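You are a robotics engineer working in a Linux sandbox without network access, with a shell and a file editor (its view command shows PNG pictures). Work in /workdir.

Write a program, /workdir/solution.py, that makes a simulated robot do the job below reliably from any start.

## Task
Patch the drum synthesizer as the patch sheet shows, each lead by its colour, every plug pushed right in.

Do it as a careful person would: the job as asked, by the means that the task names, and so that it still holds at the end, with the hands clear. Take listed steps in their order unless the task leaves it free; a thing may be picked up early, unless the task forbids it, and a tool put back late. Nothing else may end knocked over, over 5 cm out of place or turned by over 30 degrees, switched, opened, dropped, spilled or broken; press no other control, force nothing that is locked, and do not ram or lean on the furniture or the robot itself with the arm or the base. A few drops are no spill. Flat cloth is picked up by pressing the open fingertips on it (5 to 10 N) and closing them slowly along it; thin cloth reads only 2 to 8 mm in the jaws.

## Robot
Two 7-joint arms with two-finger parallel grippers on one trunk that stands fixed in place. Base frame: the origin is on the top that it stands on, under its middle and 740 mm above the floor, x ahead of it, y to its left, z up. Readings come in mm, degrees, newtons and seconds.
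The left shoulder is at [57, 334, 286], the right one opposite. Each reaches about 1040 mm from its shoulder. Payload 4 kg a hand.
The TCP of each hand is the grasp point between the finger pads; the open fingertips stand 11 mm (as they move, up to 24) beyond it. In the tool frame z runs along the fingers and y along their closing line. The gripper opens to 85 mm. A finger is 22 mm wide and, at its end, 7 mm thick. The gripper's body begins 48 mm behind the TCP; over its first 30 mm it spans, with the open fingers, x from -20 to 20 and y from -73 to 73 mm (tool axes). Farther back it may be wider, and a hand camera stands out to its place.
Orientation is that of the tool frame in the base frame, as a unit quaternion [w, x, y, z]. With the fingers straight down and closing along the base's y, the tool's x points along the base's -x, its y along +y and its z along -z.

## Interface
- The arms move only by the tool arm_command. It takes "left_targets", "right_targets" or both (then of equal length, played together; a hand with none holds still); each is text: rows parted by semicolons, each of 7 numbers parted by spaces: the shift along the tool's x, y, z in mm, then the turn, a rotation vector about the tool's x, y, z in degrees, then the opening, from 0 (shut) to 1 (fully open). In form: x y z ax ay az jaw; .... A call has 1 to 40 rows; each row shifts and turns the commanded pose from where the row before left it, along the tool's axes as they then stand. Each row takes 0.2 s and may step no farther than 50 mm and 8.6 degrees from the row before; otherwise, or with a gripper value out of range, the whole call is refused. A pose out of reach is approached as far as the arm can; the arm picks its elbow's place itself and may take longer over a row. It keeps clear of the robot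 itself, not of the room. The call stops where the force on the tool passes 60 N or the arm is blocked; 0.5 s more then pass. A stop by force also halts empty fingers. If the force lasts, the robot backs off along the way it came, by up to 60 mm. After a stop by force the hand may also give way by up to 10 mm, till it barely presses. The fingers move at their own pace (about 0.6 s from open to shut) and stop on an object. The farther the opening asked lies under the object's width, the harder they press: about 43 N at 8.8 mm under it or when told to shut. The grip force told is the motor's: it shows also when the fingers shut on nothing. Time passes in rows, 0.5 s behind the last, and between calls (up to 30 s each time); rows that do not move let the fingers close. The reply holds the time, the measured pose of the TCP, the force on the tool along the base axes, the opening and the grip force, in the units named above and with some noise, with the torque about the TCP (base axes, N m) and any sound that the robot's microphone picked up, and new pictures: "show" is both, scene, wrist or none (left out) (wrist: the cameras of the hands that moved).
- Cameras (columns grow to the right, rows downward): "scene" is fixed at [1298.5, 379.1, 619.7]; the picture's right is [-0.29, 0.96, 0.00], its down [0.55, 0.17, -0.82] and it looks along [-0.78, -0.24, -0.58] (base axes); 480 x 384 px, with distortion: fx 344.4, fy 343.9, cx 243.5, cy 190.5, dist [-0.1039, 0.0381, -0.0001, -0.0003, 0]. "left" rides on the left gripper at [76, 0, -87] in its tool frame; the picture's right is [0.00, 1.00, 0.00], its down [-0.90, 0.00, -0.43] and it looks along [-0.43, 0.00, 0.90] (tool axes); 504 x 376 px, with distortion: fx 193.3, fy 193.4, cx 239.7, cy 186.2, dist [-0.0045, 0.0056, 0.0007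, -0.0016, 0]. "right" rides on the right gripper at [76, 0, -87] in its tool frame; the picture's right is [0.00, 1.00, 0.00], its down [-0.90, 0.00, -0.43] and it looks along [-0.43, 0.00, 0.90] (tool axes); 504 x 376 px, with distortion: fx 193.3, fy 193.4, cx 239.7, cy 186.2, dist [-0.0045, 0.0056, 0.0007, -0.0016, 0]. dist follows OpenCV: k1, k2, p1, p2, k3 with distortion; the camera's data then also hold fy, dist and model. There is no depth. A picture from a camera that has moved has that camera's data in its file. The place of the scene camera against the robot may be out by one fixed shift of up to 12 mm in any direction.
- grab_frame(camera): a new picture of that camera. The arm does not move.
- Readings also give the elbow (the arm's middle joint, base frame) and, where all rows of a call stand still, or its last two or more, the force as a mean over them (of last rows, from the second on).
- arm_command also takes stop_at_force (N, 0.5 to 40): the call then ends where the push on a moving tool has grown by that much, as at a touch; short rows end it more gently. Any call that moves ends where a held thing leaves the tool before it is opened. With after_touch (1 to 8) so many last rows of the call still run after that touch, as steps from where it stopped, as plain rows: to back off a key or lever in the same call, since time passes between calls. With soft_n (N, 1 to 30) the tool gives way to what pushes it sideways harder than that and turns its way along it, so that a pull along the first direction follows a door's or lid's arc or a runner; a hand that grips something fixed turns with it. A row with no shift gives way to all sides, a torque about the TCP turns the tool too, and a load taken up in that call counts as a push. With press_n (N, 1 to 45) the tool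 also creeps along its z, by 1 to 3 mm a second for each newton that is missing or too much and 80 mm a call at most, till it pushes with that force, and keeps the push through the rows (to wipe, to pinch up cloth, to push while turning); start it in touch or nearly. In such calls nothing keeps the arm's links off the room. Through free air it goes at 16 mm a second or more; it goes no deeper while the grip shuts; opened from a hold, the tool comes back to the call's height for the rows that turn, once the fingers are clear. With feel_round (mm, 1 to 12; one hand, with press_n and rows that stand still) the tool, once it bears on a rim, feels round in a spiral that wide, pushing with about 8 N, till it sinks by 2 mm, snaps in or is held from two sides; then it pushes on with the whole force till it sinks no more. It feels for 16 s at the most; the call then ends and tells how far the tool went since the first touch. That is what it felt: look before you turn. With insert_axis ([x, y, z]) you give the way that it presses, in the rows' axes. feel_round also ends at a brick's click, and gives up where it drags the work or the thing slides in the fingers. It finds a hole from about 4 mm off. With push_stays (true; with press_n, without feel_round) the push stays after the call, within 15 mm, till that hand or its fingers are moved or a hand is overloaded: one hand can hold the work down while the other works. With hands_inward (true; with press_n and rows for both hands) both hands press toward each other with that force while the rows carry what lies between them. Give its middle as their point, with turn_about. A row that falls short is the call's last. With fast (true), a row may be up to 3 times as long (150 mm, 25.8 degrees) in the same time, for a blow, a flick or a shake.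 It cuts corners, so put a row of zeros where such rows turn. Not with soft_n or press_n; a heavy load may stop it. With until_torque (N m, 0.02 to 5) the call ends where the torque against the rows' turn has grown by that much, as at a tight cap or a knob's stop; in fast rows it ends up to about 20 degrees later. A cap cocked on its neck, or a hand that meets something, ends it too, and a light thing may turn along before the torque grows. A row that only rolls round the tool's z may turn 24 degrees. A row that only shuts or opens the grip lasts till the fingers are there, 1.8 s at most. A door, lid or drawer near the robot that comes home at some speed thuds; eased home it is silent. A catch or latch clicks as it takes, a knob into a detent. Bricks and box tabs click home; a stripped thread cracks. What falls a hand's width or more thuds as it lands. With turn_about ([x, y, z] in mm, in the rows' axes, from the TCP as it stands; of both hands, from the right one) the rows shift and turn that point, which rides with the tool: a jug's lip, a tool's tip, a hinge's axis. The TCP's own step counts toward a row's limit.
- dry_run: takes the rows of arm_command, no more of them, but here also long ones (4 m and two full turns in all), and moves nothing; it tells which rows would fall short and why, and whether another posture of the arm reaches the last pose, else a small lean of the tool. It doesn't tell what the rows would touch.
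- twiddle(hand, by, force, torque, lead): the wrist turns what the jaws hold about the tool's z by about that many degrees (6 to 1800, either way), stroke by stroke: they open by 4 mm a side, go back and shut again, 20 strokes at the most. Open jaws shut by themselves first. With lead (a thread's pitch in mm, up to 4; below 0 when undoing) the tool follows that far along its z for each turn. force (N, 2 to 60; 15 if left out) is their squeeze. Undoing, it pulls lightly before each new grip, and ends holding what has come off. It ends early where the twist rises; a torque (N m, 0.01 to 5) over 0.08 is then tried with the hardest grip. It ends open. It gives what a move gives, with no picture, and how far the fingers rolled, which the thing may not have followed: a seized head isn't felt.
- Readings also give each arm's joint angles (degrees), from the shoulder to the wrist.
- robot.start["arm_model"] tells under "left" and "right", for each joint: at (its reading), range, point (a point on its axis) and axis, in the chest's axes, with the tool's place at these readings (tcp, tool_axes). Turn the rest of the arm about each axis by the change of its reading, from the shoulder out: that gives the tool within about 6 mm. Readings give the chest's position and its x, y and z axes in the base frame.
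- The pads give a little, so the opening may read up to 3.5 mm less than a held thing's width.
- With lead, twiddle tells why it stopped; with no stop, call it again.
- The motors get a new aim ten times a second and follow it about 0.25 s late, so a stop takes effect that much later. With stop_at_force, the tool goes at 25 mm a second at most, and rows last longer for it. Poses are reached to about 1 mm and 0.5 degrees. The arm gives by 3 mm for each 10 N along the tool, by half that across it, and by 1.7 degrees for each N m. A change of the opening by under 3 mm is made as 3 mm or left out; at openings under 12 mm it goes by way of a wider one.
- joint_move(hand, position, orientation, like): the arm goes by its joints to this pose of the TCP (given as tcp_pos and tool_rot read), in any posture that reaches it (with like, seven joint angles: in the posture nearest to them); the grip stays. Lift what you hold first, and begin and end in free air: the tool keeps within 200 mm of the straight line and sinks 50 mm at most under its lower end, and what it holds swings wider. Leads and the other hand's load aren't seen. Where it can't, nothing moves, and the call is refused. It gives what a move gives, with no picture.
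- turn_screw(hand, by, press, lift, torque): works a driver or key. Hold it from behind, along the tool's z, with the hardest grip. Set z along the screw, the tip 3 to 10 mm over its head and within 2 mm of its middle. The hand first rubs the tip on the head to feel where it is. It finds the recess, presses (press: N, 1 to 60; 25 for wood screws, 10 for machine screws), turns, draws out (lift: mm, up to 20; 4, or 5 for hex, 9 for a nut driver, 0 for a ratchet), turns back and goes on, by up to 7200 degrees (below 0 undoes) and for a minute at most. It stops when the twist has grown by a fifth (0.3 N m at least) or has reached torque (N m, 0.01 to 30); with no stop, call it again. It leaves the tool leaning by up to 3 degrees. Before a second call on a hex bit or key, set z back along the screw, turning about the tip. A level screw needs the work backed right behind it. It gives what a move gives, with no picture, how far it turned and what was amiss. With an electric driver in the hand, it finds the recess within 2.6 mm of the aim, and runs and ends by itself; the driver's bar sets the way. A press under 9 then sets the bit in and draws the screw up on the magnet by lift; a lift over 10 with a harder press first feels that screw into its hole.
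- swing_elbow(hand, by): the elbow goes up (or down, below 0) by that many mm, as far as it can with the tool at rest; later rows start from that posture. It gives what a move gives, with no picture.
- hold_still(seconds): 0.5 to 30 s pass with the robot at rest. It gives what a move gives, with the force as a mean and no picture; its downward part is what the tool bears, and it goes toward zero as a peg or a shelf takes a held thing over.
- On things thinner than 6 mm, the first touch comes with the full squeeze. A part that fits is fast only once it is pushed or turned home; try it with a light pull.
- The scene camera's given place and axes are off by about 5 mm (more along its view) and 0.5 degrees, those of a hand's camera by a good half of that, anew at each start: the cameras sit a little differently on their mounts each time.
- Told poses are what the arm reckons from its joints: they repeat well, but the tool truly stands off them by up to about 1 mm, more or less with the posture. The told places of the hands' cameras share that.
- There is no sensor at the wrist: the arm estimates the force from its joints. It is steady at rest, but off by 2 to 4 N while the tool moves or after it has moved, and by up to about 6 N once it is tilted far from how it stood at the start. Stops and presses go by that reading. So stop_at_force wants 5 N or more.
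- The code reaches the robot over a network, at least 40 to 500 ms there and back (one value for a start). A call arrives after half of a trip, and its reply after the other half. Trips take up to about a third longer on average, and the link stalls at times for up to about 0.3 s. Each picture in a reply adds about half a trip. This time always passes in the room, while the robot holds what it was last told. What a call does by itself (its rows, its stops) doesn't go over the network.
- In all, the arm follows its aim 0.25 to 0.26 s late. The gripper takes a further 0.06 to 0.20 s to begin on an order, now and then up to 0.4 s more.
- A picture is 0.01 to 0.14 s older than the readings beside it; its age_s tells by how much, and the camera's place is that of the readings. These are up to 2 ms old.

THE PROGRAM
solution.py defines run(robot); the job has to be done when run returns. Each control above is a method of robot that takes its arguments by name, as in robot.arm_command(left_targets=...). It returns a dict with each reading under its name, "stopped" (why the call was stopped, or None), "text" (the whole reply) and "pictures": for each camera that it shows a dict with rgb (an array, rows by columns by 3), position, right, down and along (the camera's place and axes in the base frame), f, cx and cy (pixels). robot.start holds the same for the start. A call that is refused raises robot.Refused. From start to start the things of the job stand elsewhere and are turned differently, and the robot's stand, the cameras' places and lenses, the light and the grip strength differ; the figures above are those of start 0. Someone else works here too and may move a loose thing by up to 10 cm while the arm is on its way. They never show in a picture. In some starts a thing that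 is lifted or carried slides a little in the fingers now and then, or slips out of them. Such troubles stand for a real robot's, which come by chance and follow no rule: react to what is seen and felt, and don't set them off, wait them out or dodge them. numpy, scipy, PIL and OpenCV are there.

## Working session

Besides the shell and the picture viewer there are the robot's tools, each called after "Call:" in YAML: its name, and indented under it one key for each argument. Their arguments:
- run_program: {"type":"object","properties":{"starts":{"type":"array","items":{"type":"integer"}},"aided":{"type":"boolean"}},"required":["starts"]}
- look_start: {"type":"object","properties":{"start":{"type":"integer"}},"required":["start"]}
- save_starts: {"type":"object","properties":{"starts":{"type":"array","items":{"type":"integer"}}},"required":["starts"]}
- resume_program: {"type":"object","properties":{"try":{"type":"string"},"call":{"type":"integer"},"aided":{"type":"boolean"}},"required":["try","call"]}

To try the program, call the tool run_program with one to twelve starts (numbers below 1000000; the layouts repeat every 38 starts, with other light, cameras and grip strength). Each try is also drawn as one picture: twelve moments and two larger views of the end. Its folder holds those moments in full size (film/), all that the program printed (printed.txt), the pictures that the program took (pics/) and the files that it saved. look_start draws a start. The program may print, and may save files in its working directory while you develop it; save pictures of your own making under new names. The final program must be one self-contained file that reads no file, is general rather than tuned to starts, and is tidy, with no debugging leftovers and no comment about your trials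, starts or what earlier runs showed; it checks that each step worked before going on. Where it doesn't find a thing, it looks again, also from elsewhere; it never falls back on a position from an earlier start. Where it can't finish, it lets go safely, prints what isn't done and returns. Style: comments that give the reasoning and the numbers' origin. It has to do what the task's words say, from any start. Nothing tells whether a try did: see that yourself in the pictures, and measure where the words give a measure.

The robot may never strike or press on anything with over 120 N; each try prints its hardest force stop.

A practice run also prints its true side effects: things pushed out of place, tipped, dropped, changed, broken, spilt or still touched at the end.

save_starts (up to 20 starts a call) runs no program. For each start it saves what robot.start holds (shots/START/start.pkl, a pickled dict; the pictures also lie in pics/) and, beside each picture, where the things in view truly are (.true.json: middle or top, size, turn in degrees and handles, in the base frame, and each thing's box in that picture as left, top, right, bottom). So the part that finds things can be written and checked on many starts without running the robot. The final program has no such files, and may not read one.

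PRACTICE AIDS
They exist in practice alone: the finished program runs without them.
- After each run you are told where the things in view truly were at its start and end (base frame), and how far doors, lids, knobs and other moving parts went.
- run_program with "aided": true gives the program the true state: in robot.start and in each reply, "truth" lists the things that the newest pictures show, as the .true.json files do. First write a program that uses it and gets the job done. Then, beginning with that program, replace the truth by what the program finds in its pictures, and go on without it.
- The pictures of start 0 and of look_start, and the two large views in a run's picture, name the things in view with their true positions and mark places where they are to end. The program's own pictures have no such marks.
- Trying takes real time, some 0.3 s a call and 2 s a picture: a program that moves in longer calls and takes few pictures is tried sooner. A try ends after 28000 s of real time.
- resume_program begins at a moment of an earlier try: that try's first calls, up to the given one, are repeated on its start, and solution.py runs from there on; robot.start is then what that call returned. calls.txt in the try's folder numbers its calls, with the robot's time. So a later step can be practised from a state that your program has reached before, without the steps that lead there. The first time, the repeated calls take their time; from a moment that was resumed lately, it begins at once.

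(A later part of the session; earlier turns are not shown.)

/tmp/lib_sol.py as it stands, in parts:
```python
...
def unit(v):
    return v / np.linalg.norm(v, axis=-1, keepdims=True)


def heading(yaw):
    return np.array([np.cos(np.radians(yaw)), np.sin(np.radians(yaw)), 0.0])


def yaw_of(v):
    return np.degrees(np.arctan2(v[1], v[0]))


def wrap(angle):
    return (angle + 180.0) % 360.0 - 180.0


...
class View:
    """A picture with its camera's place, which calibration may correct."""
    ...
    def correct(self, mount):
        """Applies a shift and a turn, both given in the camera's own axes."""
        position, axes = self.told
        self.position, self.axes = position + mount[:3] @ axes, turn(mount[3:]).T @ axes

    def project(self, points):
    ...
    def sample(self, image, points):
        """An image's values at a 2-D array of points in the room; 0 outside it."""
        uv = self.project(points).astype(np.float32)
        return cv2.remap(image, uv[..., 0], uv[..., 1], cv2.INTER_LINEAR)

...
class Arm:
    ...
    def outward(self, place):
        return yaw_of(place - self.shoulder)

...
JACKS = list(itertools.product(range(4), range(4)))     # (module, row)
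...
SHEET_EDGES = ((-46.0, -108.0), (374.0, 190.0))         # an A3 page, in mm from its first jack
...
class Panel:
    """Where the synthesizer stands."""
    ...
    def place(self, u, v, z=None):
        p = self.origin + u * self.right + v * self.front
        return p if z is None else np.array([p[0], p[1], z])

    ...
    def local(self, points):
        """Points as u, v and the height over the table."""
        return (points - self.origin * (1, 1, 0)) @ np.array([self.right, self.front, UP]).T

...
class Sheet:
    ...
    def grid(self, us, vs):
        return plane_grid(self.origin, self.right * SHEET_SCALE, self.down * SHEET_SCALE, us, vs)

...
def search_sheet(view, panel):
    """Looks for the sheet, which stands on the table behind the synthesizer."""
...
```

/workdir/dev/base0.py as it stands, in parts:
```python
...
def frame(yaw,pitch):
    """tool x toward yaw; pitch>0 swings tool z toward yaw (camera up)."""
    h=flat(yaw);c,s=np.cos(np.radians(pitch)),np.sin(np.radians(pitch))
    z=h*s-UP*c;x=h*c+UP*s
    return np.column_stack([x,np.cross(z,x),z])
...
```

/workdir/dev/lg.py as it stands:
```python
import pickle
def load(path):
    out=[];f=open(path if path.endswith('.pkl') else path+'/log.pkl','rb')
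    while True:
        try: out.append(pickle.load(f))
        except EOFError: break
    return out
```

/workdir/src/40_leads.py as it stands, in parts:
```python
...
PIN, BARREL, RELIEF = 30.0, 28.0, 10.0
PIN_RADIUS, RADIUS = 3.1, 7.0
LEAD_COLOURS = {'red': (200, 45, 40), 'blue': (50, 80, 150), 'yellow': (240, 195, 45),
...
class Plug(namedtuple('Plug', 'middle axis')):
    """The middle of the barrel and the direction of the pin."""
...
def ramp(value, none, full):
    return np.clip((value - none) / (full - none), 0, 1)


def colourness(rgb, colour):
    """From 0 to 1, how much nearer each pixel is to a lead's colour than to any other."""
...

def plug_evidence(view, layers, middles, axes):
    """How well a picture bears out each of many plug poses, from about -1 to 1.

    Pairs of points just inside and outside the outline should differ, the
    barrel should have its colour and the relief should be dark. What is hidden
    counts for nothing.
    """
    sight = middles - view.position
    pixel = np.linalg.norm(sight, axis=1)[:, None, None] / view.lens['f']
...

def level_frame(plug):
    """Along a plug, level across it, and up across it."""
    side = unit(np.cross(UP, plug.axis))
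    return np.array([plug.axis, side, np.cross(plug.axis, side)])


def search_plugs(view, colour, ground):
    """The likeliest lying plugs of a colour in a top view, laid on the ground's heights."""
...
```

```bash
cd /workdir && python - <<'E'
s=open('/workdir/src/40_leads.py').read()
a=s.index('def plug_evidence(');b=s.index('def level_frame(')
s=s[:a]+'''def plug_layers(view, colour):
    """A picture prepared for plug_evidence: its tints, how much a pixel or one
    beside it has the colour, how dark it is, and whether it is seen."""
    own = cv2.dilate(colourness(view.rgb, colour), np.ones((3, 3)))
    return (np.dstack([view.rgb / 50, view.seen]),
            np.dstack([own, ramp(view.rgb.max(2), 120, 60), view.rgb.mean(2), view.seen]))


def plug_evidence(view, layers, middles, axes):
    """How well a picture bears out each of many plug poses, feature by feature.

    Points just inside and outside the outline should differ, the barrel should
    have its colour and the relief should be dark. Each feature counts above 0
    where it is there, below 0 where it is not, and 0 where it is hidden.
    """
    sight = middles - view.position
    pixel = np.linalg.norm(sight, axis=1)[:, None, None] / view.lens['f']
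    sight = unit(sight)
    side = unit(np.cross(axes, sight))
    ahead = np.cross(sight, side)                       # along the axis as the picture shows it
    bulge = np.cross(axes, side) * np.sign(np.sum(np.cross(axes, side) * ahead, 1))[:, None]

    def at(along, across, round_end=0.0):
        along, across, round_end = (a.ravel()[:, None] for a in np.broadcast_arrays(along, across, round_end))
        return middles[:, None] + along * axes[:, None] + across * side[:, None] + round_end * bulge[:, None]

    def edge(points, outward, coloured):
        inner, outer = (view.sample(layers[0], points + outward[:, None] * pixel * k) for k in (-0.9, 0.9))
        step = inner[..., :3] - outer[..., :3]
        # A change of colour tells more than one of brightness, which shadows make too.
        step = np.linalg.norm(step - 0.6 * step.mean(-1, keepdims=True), axis=-1)
        weight = 0.25 + 0.75 * view.sample(layers[1], points)[..., 0] if coloured else 1.0
        return np.mean((weight * step / (step + 0.4) - 0.25) * inner[..., 3] * outer[..., 3], 1)

    half, both = BARREL / 2, np.array([[-1.0], [1.0]])
    across = np.array([-5.5, -4.5, -3.5, 3.5, 4.5, 5.5])
    features = []
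    for sign in (-1, 1):
        features += [
            edge(at(np.linspace(2 - half, half - 2, 9), sign * RADIUS), sign * side, True),
            edge(at(sign * half, across, sign * np.sqrt(RADIUS ** 2 - across ** 2)), sign * ahead, True),
            edge(at(half + np.linspace(3, PIN - 4, 9), sign * PIN_RADIUS), sign * side, False)]
    fill = view.sample(layers[1], at(np.linspace(3 - half, half - 3, 6), both * 3.5))
    relief = view.sample(layers[1], at(-half - np.linspace(4, RELIEF - 2, 3), both))
    return np.array(features + [np.mean((fill[..., 0] - 0.6) * fill[..., 3], 1),
                                np.mean((relief[..., 1] - 0.6) * relief[..., 3], 1)])


def fit_plug(views, colour, guess, frame, spread):
    """The plug near a guess that the views bear out best, and the evidence in each.

    frame holds three directions: along the guess, and two across it. spread
    tells how far the guess may be off along them (mm), and how far it may point
    off toward the last two (degrees). Ever narrower clouds of poses are tried,
    each drawn round the best of the one before.
    """
    layers = [plug_layers(view, colour) for view in views]
    spread, random = np.array(spread, float), np.random.default_rng(0)

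    def plugs(x):
        return guess.middle + x[:, :3] @ frame, unit(guess.axis + np.radians(x[:, 3:]) @ frame[1:])

    def evidence(x):
        return np.array([plug_evidence(view, layer, *plugs(x)) for view, layer in zip(views, layers)])

    mean, cover = np.zeros(5), np.diag(spread ** 2)
    for count in (1500, 600, 400, 300, 300, 200, 200, 200, 200):
        x = random.multivariate_normal(mean, cover, count)
        scores = evidence(x).sum((0, 1)) - 0.02 * np.sum((x / spread) ** 2, 1)
        best = x[np.argsort(scores)[-30:]]
        mean, cover = best.mean(0), 1.3 * np.cov(best.T) + 0.1 * cover
    middles, axes = plugs(mean[None])
    return Plug(middles[0], axes[0]), evidence(mean[None])[..., 0]


'''+s[b:]
open('/workdir/src/40_leads.py','w').write(s)
E
cat > /tmp/a.py <<'E'
import sys,time;sys.path.insert(0,'dev')
import off
from off import *
for run in ('008_start19','008_start10'):
    st,W,o,yaw=pickle.load(open(f'/tmp/{run}.pkl','rb'));panel=Panel(o,yaw)
    def ground(g):
        q=panel.local(g);u,v=q[...,0],q[...,1]
        return np.select([(abs(u-84)<126)&(abs(v-49)<121),(u>-375)&(u<235)&(v>-105)&(v<195)],[61,11],0)
    T={}
    for w in W:
        for t in w[5]:
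            if 'plug' in t['name']: T[tuple(t['centre'])]=Plug(np.array(t['centre'])-10*heading(t['yaw']-90),heading(t['yaw']-90))
    for i,cols in ((3,('blue','green','yellow','white')),(6,('red','white'))):
        name,lens,rgb,seen,mount,truth=W[i];v=View(name,lens);v.rgb=rgb;v.seen=seen;v.correct(mount)
        for c in cols:
            P,S=search_plugs(v,c,ground)
            for p,s in list(zip(P,S))[:4 if c=='white' else 3]:
                f,e=fit_plug([v],c,p,level_frame(p),(2,2,1,5,2))
                t=min(T.values(),key=lambda t:np.linalg.norm(t.middle-f.middle))
                d=level_frame(t)@(f.middle-t.middle)
                print(run[4:],i,c,f'{s:.2f} {e.sum():.2f}',(e[0]*100).round().astype(int),(f'{d} {wrap(yaw_of(f.axis)-yaw_of(t.axis)):.1f}' if np.linalg.norm(d)<15 else f'false{panel.local(f.middle)[:2].round()}'))
E
time python /tmp/a.py
```

```text
start19 3 blue 1.29 1.90 [ 22  33  48  12 -15  10  40  40] [ 3.6  1.  -0.8] 1.8
start19 3 blue 1.28 2.53 [32 16 48 24 38 14 40 40] [ 0.6  1.6 -1.1] -0.1
start19 3 blue 0.94 0.68 [  2   3  45 -19 -17  38 -13  30] false[-91.  62.]
start19 3 green 1.18 1.74 [ 18  31  53   8 -20   4  40  40] [ 3.8  0.8 -0.6] 0.5
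start19 3 green 1.16 1.92 [28  2 46  9 21  8 39 40] [ 0.2  1.3 -0.8] 0.6
start19 3 green 0.87 -0.36 [-22 -15 -13  -9 -17  30 -29  39] false[-159.   62.]
start19 3 yellow 1.52 3.33 [53 46 52 49 35 18 40 40] [ 2.   0.2 -0.6] 1.3
start19 3 yellow 1.41 3.38 [48 48 48 45 48 22 40 40] [ 0.7  0.7 -1. ] 1.6
start19 3 yellow 0.97 0.67 [-22  18  40  -1 -19  48 -24  28] false[-272.  108.]
start19 3 white 1.26 1.26 [-2 24 12 15  8  8 23 40] false[-438. -248.]
start19 3 white 1.23 2.15 [48 11 26 16 34  1 40 40] false[ -72. -184.]
start19 3 white 1.21 1.41 [-11  55   3   0  17   0  37  40] false[ 53. -21.]
start19 3 white 1.19 1.65 [11 49 10 24  1 -3 37 35] false[-102. -149.]
start19 6 red 1.36 2.82 [38 24 25 37 31 47 39 40] [-0.1  0.9 -0.8] -1.5
start19 6 red 1.34 2.94 [43 30 28 43 27 45 40 40] [ 1.5  0.6 -0.9] -1.6
start19 6 red 0.90 -0.09 [-22 -10 -12   2 -17  33 -18  36] false[ 321. -134.]
start19 6 white 1.63 3.58 [44 53 50 47 50 34 40 40] [ 0.8  2.  -0.7] 0.5
start19 6 white 1.62 3.05 [46 46 49 46 11 28 40 40] [ 2.2  1.9 -1.2] 0.6
start19 6 white 1.27 0.79 [ -7  53 -19   0 -13   4  36  25] false[157. 174.]
start19 6 white 1.24 0.64 [-17  15  44 -17 -15  28 -10  37] false[ 414. -136.]
start10 3 blue 1.25 2.49 [32 23 29 22 30 33 40 40] [-0.   1.7 -0.9] -1.1
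start10 3 blue 1.22 1.98 [26 -9 30 30 29 13 40 40] [ 0.2  1.1 -1.3] 1.2
start10 3 blue 0.86 0.53 [  1   0  40 -20 -21  35 -14  31] false[-91.  62.]
start10 3 green 1.21 1.55 [  8  19  29  25 -16  10  40  40] [ 2.7  0.4 -0.7] 1.2
start10 3 green 1.19 1.78 [21  2 25 15 12 26 37 40] [ 0.1  1.1 -1. ] -0.4
start10 3 green 0.82 -0.24 [-16 -12  27 -22 -22  26 -37  32] false[-164.   62.]
start10 3 yellow 1.43 2.74 [45 40 39 50 12  7 40 40] [ 0.9  0.8 -1.4] 0.5
start10 3 yellow 1.37 2.81 [44 19 25 40 46 32 40 35] [ 0.   0.9 -1.2] -1.0
start10 3 yellow 0.90 0.27 [-21 -15  43 -16 -22  47 -28  38] false[-272.  107.]
start10 3 white 1.33 1.13 [-8 42 16  0 -4  0 30 36] false[ 46. -20.]
start10 3 white 1.12 1.17 [ 36  49  20   6  23   4  34 -55] false[ 33. -50.]
start10 3 white 1.11 2.59 [59 18 41 27  8 29 37 40] false[ 26. 179.]
start10 3 white 1.10 2.17 [24 17 30 13 28 25 40 39] false[ 91. -84.]
start10 6 red 1.27 1.90 [ 30  20  28  27 -12  18  40  39] [ 3.2  0.4 -0.7] 1.9
start10 6 red 1.12 1.69 [28  5 39 12  3 20 25 37] [ 1.2  0.3 -0.9] 1.3
start10 6 red 0.76 -0.46 [ -9 -15  30 -23 -21  -7 -40  39] false[271. -86.]
start10 6 white 1.73 2.71 [ 48 -15  30  49  46  34  40  40] [ 1.8 -0.3 -0.3] 0.3
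start10 6 white 1.71 2.57 [ 43 -16  27  49  44  33  40  36] [ 1.9 -0.  -0.4] 0.2
start10 6 white 1.29 0.72 [-19 -18  45 -19 -17  40  21  40] false[356.  31.]
start10 6 white 1.22 1.66 [ 0 30 30  6 -3 29 37 36] false[ 52. -21.]
real	0m9.423s
user	0m9.395s
sys	0m0.212s
```

```bash
cd /workdir && cat > /tmp/a.py <<'E'
import cv2,numpy as np
a=cv2.imread('runs/004_start0/pics/006_left.png');b=cv2.imread('runs/004_start0/pics/019_left.png');c=cv2.imread('runs/006_start0/pics/085_left.png');d=cv2.imread('runs/004_start0/pics/020_right.png')
z=lambda im,x,y,w,h,k:cv2.resize(im[y:y+h,x:x+w],None,fx=k,fy=k,interpolation=cv2.INTER_CUBIC)
top=z(a,200,165,280,180,6)
bot=np.hstack([z(b,205,155,70,120,6),z(c,205,155,70,120,6),z(d,190,120,70,60,12)])
cv2.imwrite('v/a.png',np.vstack([top,bot]))
E
python /tmp/a.py
```

```text
(no output)
```

View /workdir/v/a.png

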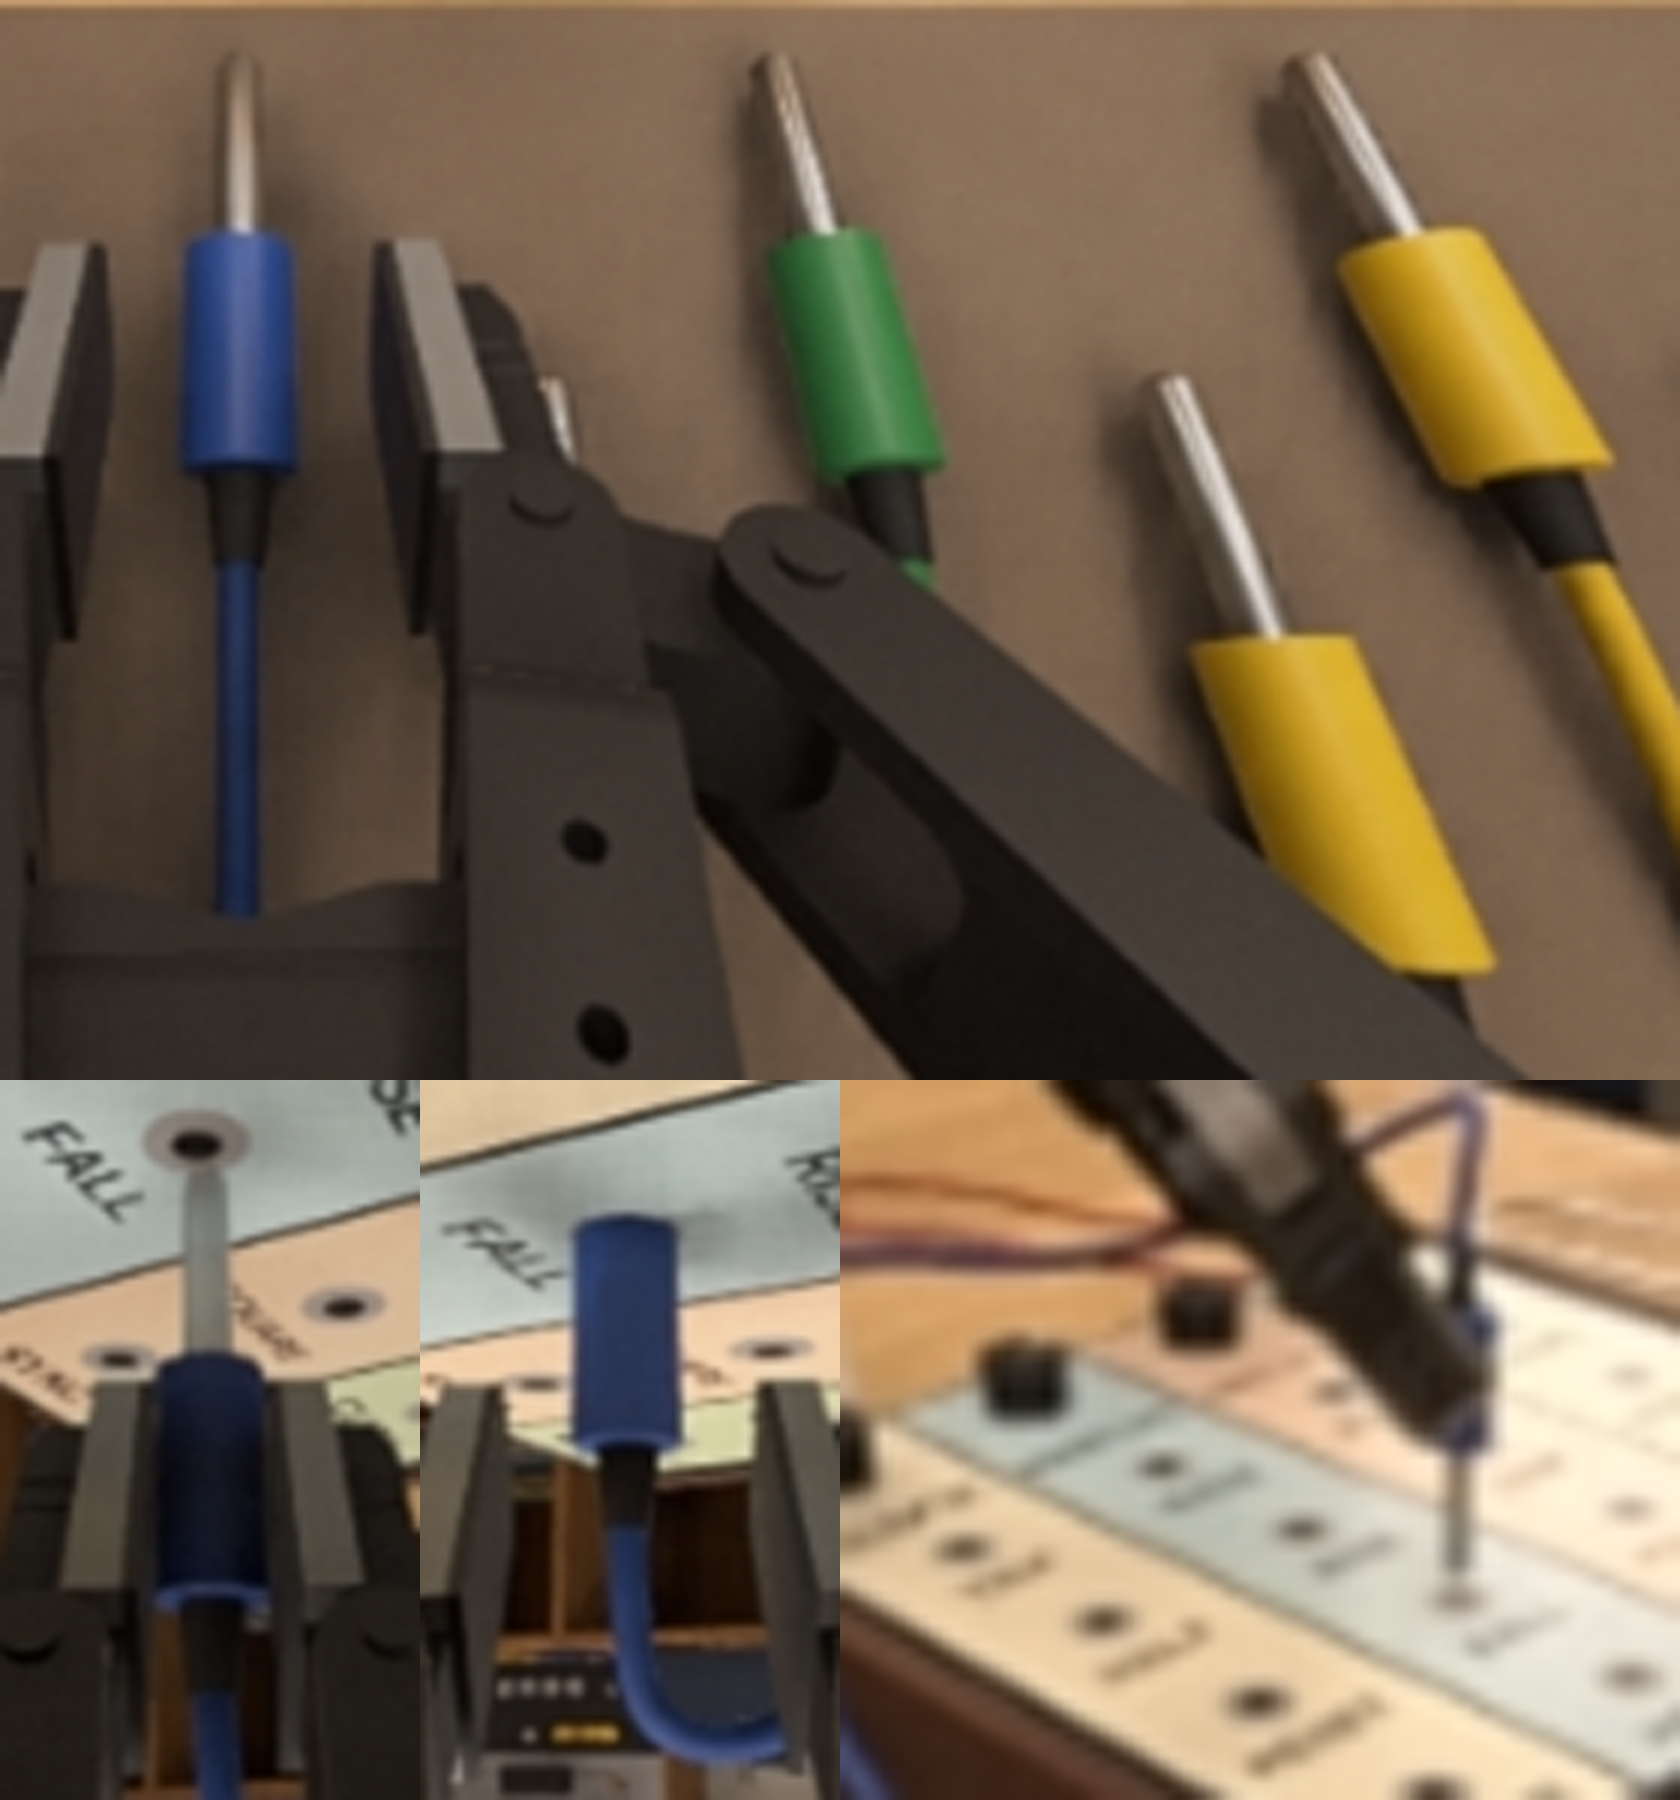

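```bash
cd /workdir && python - <<'E'
s=open('/workdir/src/40_leads.py').read()
s=s.replace("""    bulge = np.cross(axes, side) * np.sign(np.sum(np.cross(axes, side) * ahead, 1))[:, None]
""","""    near = np.cross(axes, side)
""")
a=s.index("    def at(along");b=s.index("    def edge(")
s=s[:a]+'''    def at(along, across):
        along, across = (a.ravel()[:, None] for a in np.broadcast_arrays(along, across))
        return middles[:, None] + along * axes[:, None] + across * side[:, None]

'''+s[b:]
a=s.index("    across = np.array([-5.5");b=s.index("    fill = view.sample")
s=s[:a]+'''    angles = np.radians(np.linspace(-45, 45, 5))[:, None]
    arc = np.sin(angles) * side[:, None] + np.cos(angles) * near[:, None]
    features = []
    for sign, neck in ((-1, RELIEF_RADIUS), (1, PIN_RADIUS)):
        # On an end that faces the camera, the colour goes on to the pin or relief.
        rim = np.where(sign * np.sum(axes * sight, 1) < 0, neck, RADIUS)[:, None, None]
        features += [
            edge(at(np.linspace(2 - half, half - 2, 9), sign * RADIUS), sign * side, True),
            edge(at(sign * half, 0) + arc * rim, sign * ahead, True),
            edge(at(half + np.linspace(3, PIN - 4, 9), sign * PIN_RADIUS), sign * side, False)]
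'''+s[b:]
s=s.replace("PIN_RADIUS, RADIUS = 3.1, 7.0","PIN_RADIUS, RADIUS, RELIEF_RADIUS = 3.1, 7.0, 4.4")
s=s.replace("np.dstack([view.rgb / 50, view.seen])","np.dstack([np.log(view.rgb + 25), view.seen])").replace("step / (step + 0.4)","step / (step + 0.18)")
open('/workdir/src/40_leads.py','w').write(s)
E
time python /tmp/a.py
```

```text
real	0m0.207s
user	0m0.288s
sys	0m0.021s
```

```bash
cd /workdir && cat > dev/t_plug.py <<'E'
import sys,time;sys.path.insert(0,'dev')
import off
from off import *
for run in ('008_start19','008_start10'):
    st,W,o,yaw=pickle.load(open(f'/tmp/{run}.pkl','rb'));panel=Panel(o,yaw)
    def ground(g):
        q=panel.local(g);u,v=q[...,0],q[...,1]
        return np.select([(abs(u-84)<126)&(abs(v-49)<121),(u>-375)&(u<235)&(v>-105)&(v<195)],[61,11],0)
    T={}
    for w in W:
        for t in w[5]:
            if 'plug' in t['name']: T[tuple(t['centre'])]=Plug(np.array(t['centre'])-10*heading(t['yaw']-90),heading(t['yaw']-90))
    for i,cols in ((3,('blue','green','yellow','white')),(6,('red','white'))):
        name,lens,rgb,seen,mount,truth=W[i];v=View(name,lens);v.rgb=rgb;v.seen=seen;v.correct(mount)
        for c in cols:
            P,S=search_plugs(v,c,ground)
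            for p,s in list(zip(P,S))[:4 if c=='white' else 3]:
                f,e=fit_plug([v],c,p,level_frame(p),(2,2,1,5,2))
                t=min(T.values(),key=lambda t:np.linalg.norm(t.middle-f.middle))
                d=level_frame(t)@(f.middle-t.middle)
                print(run[4:],i,c,f'{s:.2f} {e.sum():.2f}',(e[0]*100).round().astype(int),(f'{d} {wrap(yaw_of(f.axis)-yaw_of(t.axis)):.1f}' if np.linalg.norm(d)<15 else f'false{panel.local(f.middle)[:2].round()}'))
E
python dev/t_plug.py
```

```text
start19 3 blue 1.29 2.59 [27 46 43 18 33 14 40 40] [ 0.5  0.9 -1. ] 2.1
start19 3 blue 1.28 2.83 [33 41 47 30 38 15 40 40] [ 0.3  1.3 -0.8] 1.6
start19 3 blue 0.94 0.68 [ -3  -6  44 -20  -6  41 -13  32] false[-91.  62.]
start19 3 green 1.18 2.31 [28 40 48  6 17 13 40 40] [ 0.6  0.9 -0.9] 0.1
start19 3 green 1.16 2.22 [32 23 45 11 23 11 38 40] [-0.   1.3 -0.9] 0.9
start19 3 green 0.87 -0.09 [-22 -13  25 -21 -16  38 -38  38] false[-161.   62.]
start19 3 yellow 1.52 3.42 [47 55 48 45 44 23 40 39] [ 0.8  0.2 -0.4] 1.3
start19 3 yellow 1.41 3.30 [46 55 47 37 40 25 40 40] [ 0.3  0.9 -0.6] 1.2
start19 3 yellow 0.97 0.79 [-19  19  46 -21 -11  45 -18  40] false[-275.  108.]
start19 3 white 1.26 1.19 [-6 10 13 16 15  8 23 39] false[-438. -248.]
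start19 3 white 1.23 1.85 [ 26 -10  20  26  25  22  37  40] false[ -71. -184.]
start19 3 white 1.21 1.65 [-14  49  20   0   7  23  40  40] false[ 51. -20.]
start19 3 white 1.19 1.35 [ 3 50 10 14 -8 -4 37 33] false[-102. -149.]
start19 6 red 1.36 2.82 [44 24 21 43 29 42 39 39] [-0.2  0.8 -0.7] -1.3
start19 6 red 1.34 2.99 [48 35 22 49 25 39 40 39] [ 1.1  0.6 -0.6] -1.5
start19 6 red 0.90 0.32 [-22  -2  35 -22 -16  44 -24  38] false[ 318. -135.]
start19 6 white 1.63 3.32 [42 58 47 41 36 27 40 40] [ 0.5  1.8 -0.3] 0.6
start19 6 white 1.62 3.32 [43 57 45 44 43 21 40 40] [ 0.4  1.4 -0.6] 1.2
start19 6 white 1.27 1.07 [-17  50 -19   0  -7  46  37  16] false[160. 176.]
start19 6 white 1.24 0.84 [-22  39  36 -18 -18  36  -8  40] false[ 416. -136.]
start10 3 blue 1.25 2.77 [36 38 31 23 34 34 40 40] [-0.7  1.6 -0.7] -0.2
start10 3 blue 1.22 2.52 [31 35 32 27 34 13 39 40] [-0.5  1.  -1. ] 1.5
start10 3 blue 0.86 0.56 [ -3  -5  40 -20 -12  38 -14  31] false[-90.  62.]
start10 3 green 1.21 1.99 [14 27 33 20 19  8 39 39] [-0.2  0.5 -1.1] 1.0
start10 3 green 1.19 2.06 [24 18 23 13 20 30 37 39] [-0.6  1.1 -0.9] -0.2
start10 3 green 0.82 -0.18 [-19  -5  24 -22 -21  29 -44  40] false[-163.   62.]
start10 3 yellow 1.43 2.83 [41 50 15 38 36 34 40 29] [-0.8  1.1 -1.1] -2.4
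start10 3 yellow 1.37 2.61 [36 27 23 34 34 34 39 34] [-0.3  0.9 -1. ] -1.0
start10 3 yellow 0.90 0.31 [-22 -12  38 -15 -12  42 -28  39] false[-272.  107.]
start10 3 white 1.33 1.05 [-16  40   9   0   9   0  26  38] false[ 47. -20.]
start10 3 white 1.12 0.13 [  5   4  12   9   1   2  39 -60] false[ 31. -55.]
start10 3 white 1.11 2.40 [54 40 39 13  6 26 37 24] false[ 23. 179.]
start10 3 white 1.10 1.89 [13 25 25  3 19 27 40 37] false[ 87. -85.]
start10 6 red 1.27 2.08 [34 25 25 30 15 13 40 27] [ 1.4  0.3 -1.1] 1.4
start10 6 red 1.12 1.74 [30 12 37 10 12 15 24 34] [ 0.5  0.2 -0.9] 1.5
start10 6 red 0.76 -0.52 [-10 -14  30 -23 -22 -11 -39  39] false[271. -86.]
start10 6 white 1.73 3.00 [42 47 25 42 40 25 40 39] [ 1.9 -0.3 -0.3] 0.6
start10 6 white 1.71 2.91 [38 47 24 41 40 25 40 36] [ 1.7 -0.  -0.3] 0.3
start10 6 white 1.29 0.69 [-21 -14  40 -21 -11  35  21  40] false[355.  29.]
start10 6 white 1.22 2.15 [40 34 25 -3 21 19 38 40] false[ 54. -22.]
```

```bash
cd /workdir && cat > /tmp/a.py <<'E'
import sys,time;sys.path.insert(0,'dev')
import off
from off import *
rows=[]
for run in ('008_start19','008_start4'):
    st,W,o,yaw=pickle.load(open(f'/tmp/{run}.pkl','rb'));panel=Panel(o,yaw);row=[]
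    for i in (2,3,4,5):
        name,lens,rgb,seen,mount,truth=W[i];v=View(name,lens);v.rgb=rgb;v.seen=seen;v.correct(mount)
        im=cv2.resize(rgb[:,:,::-1].clip(0,255).astype(np.uint8),None,fx=2,fy=2,interpolation=cv2.INTER_CUBIC)
        def poly(P,c):
            for a,b in zip(P,list(P[1:])+[P[0]]):
                for q in v.project(np.linspace(a,b,40)): cv2.circle(im,tuple((q*2+.5).round().astype(int)),1,c,-1)
        for (u0,v0,u1,v1,z) in ((-42,-72,210,170,61),(-42,-72,210,170,11),(-375,-105,235,195,11)):
            poly([panel.place(a,b,z) for a,b in ((u0,v0),(u1,v0),(u1,v1),(u0,v1))],(255,255,0))
        if i==2:
            t=time.time();sc,sh=search_sheet(v,panel);print(sc,panel.local(sh.origin),sh.yaw-yaw,sh.lean,time.time()-t)
            (l,t),(r,b)=SHEET_EDGES
            poly([sh.origin+sh.right*a+sh.down*c for a,c in ((l,t),(r,t),(r,b),(l,b))],(255,0,255))
            for j in JACKS: cv2.circle(im,tuple((v.project(sh.grid([j[0]*56],[j[1]*46])[0,0])*2+.5).round().astype(int)),2,(0,0,0),-1)
        if i!=4 : row.append(im[:600,150:810] if i!=5 else im[:600,348:])
    rows.append(np.hstack(row))
cv2.imwrite('v/a.png',np.vstack(rows))
E
python /tmp/a.py
```

```text
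0.7028316855430603 [-339.3 -235.5  167.3] 0.3261757442142823 30.461103325024325 1.4062583446502686
0.7817187905311584 [-279.5 -248.   165.4] 5.228956888342978 30.26883340553827 1.519641637802124
```

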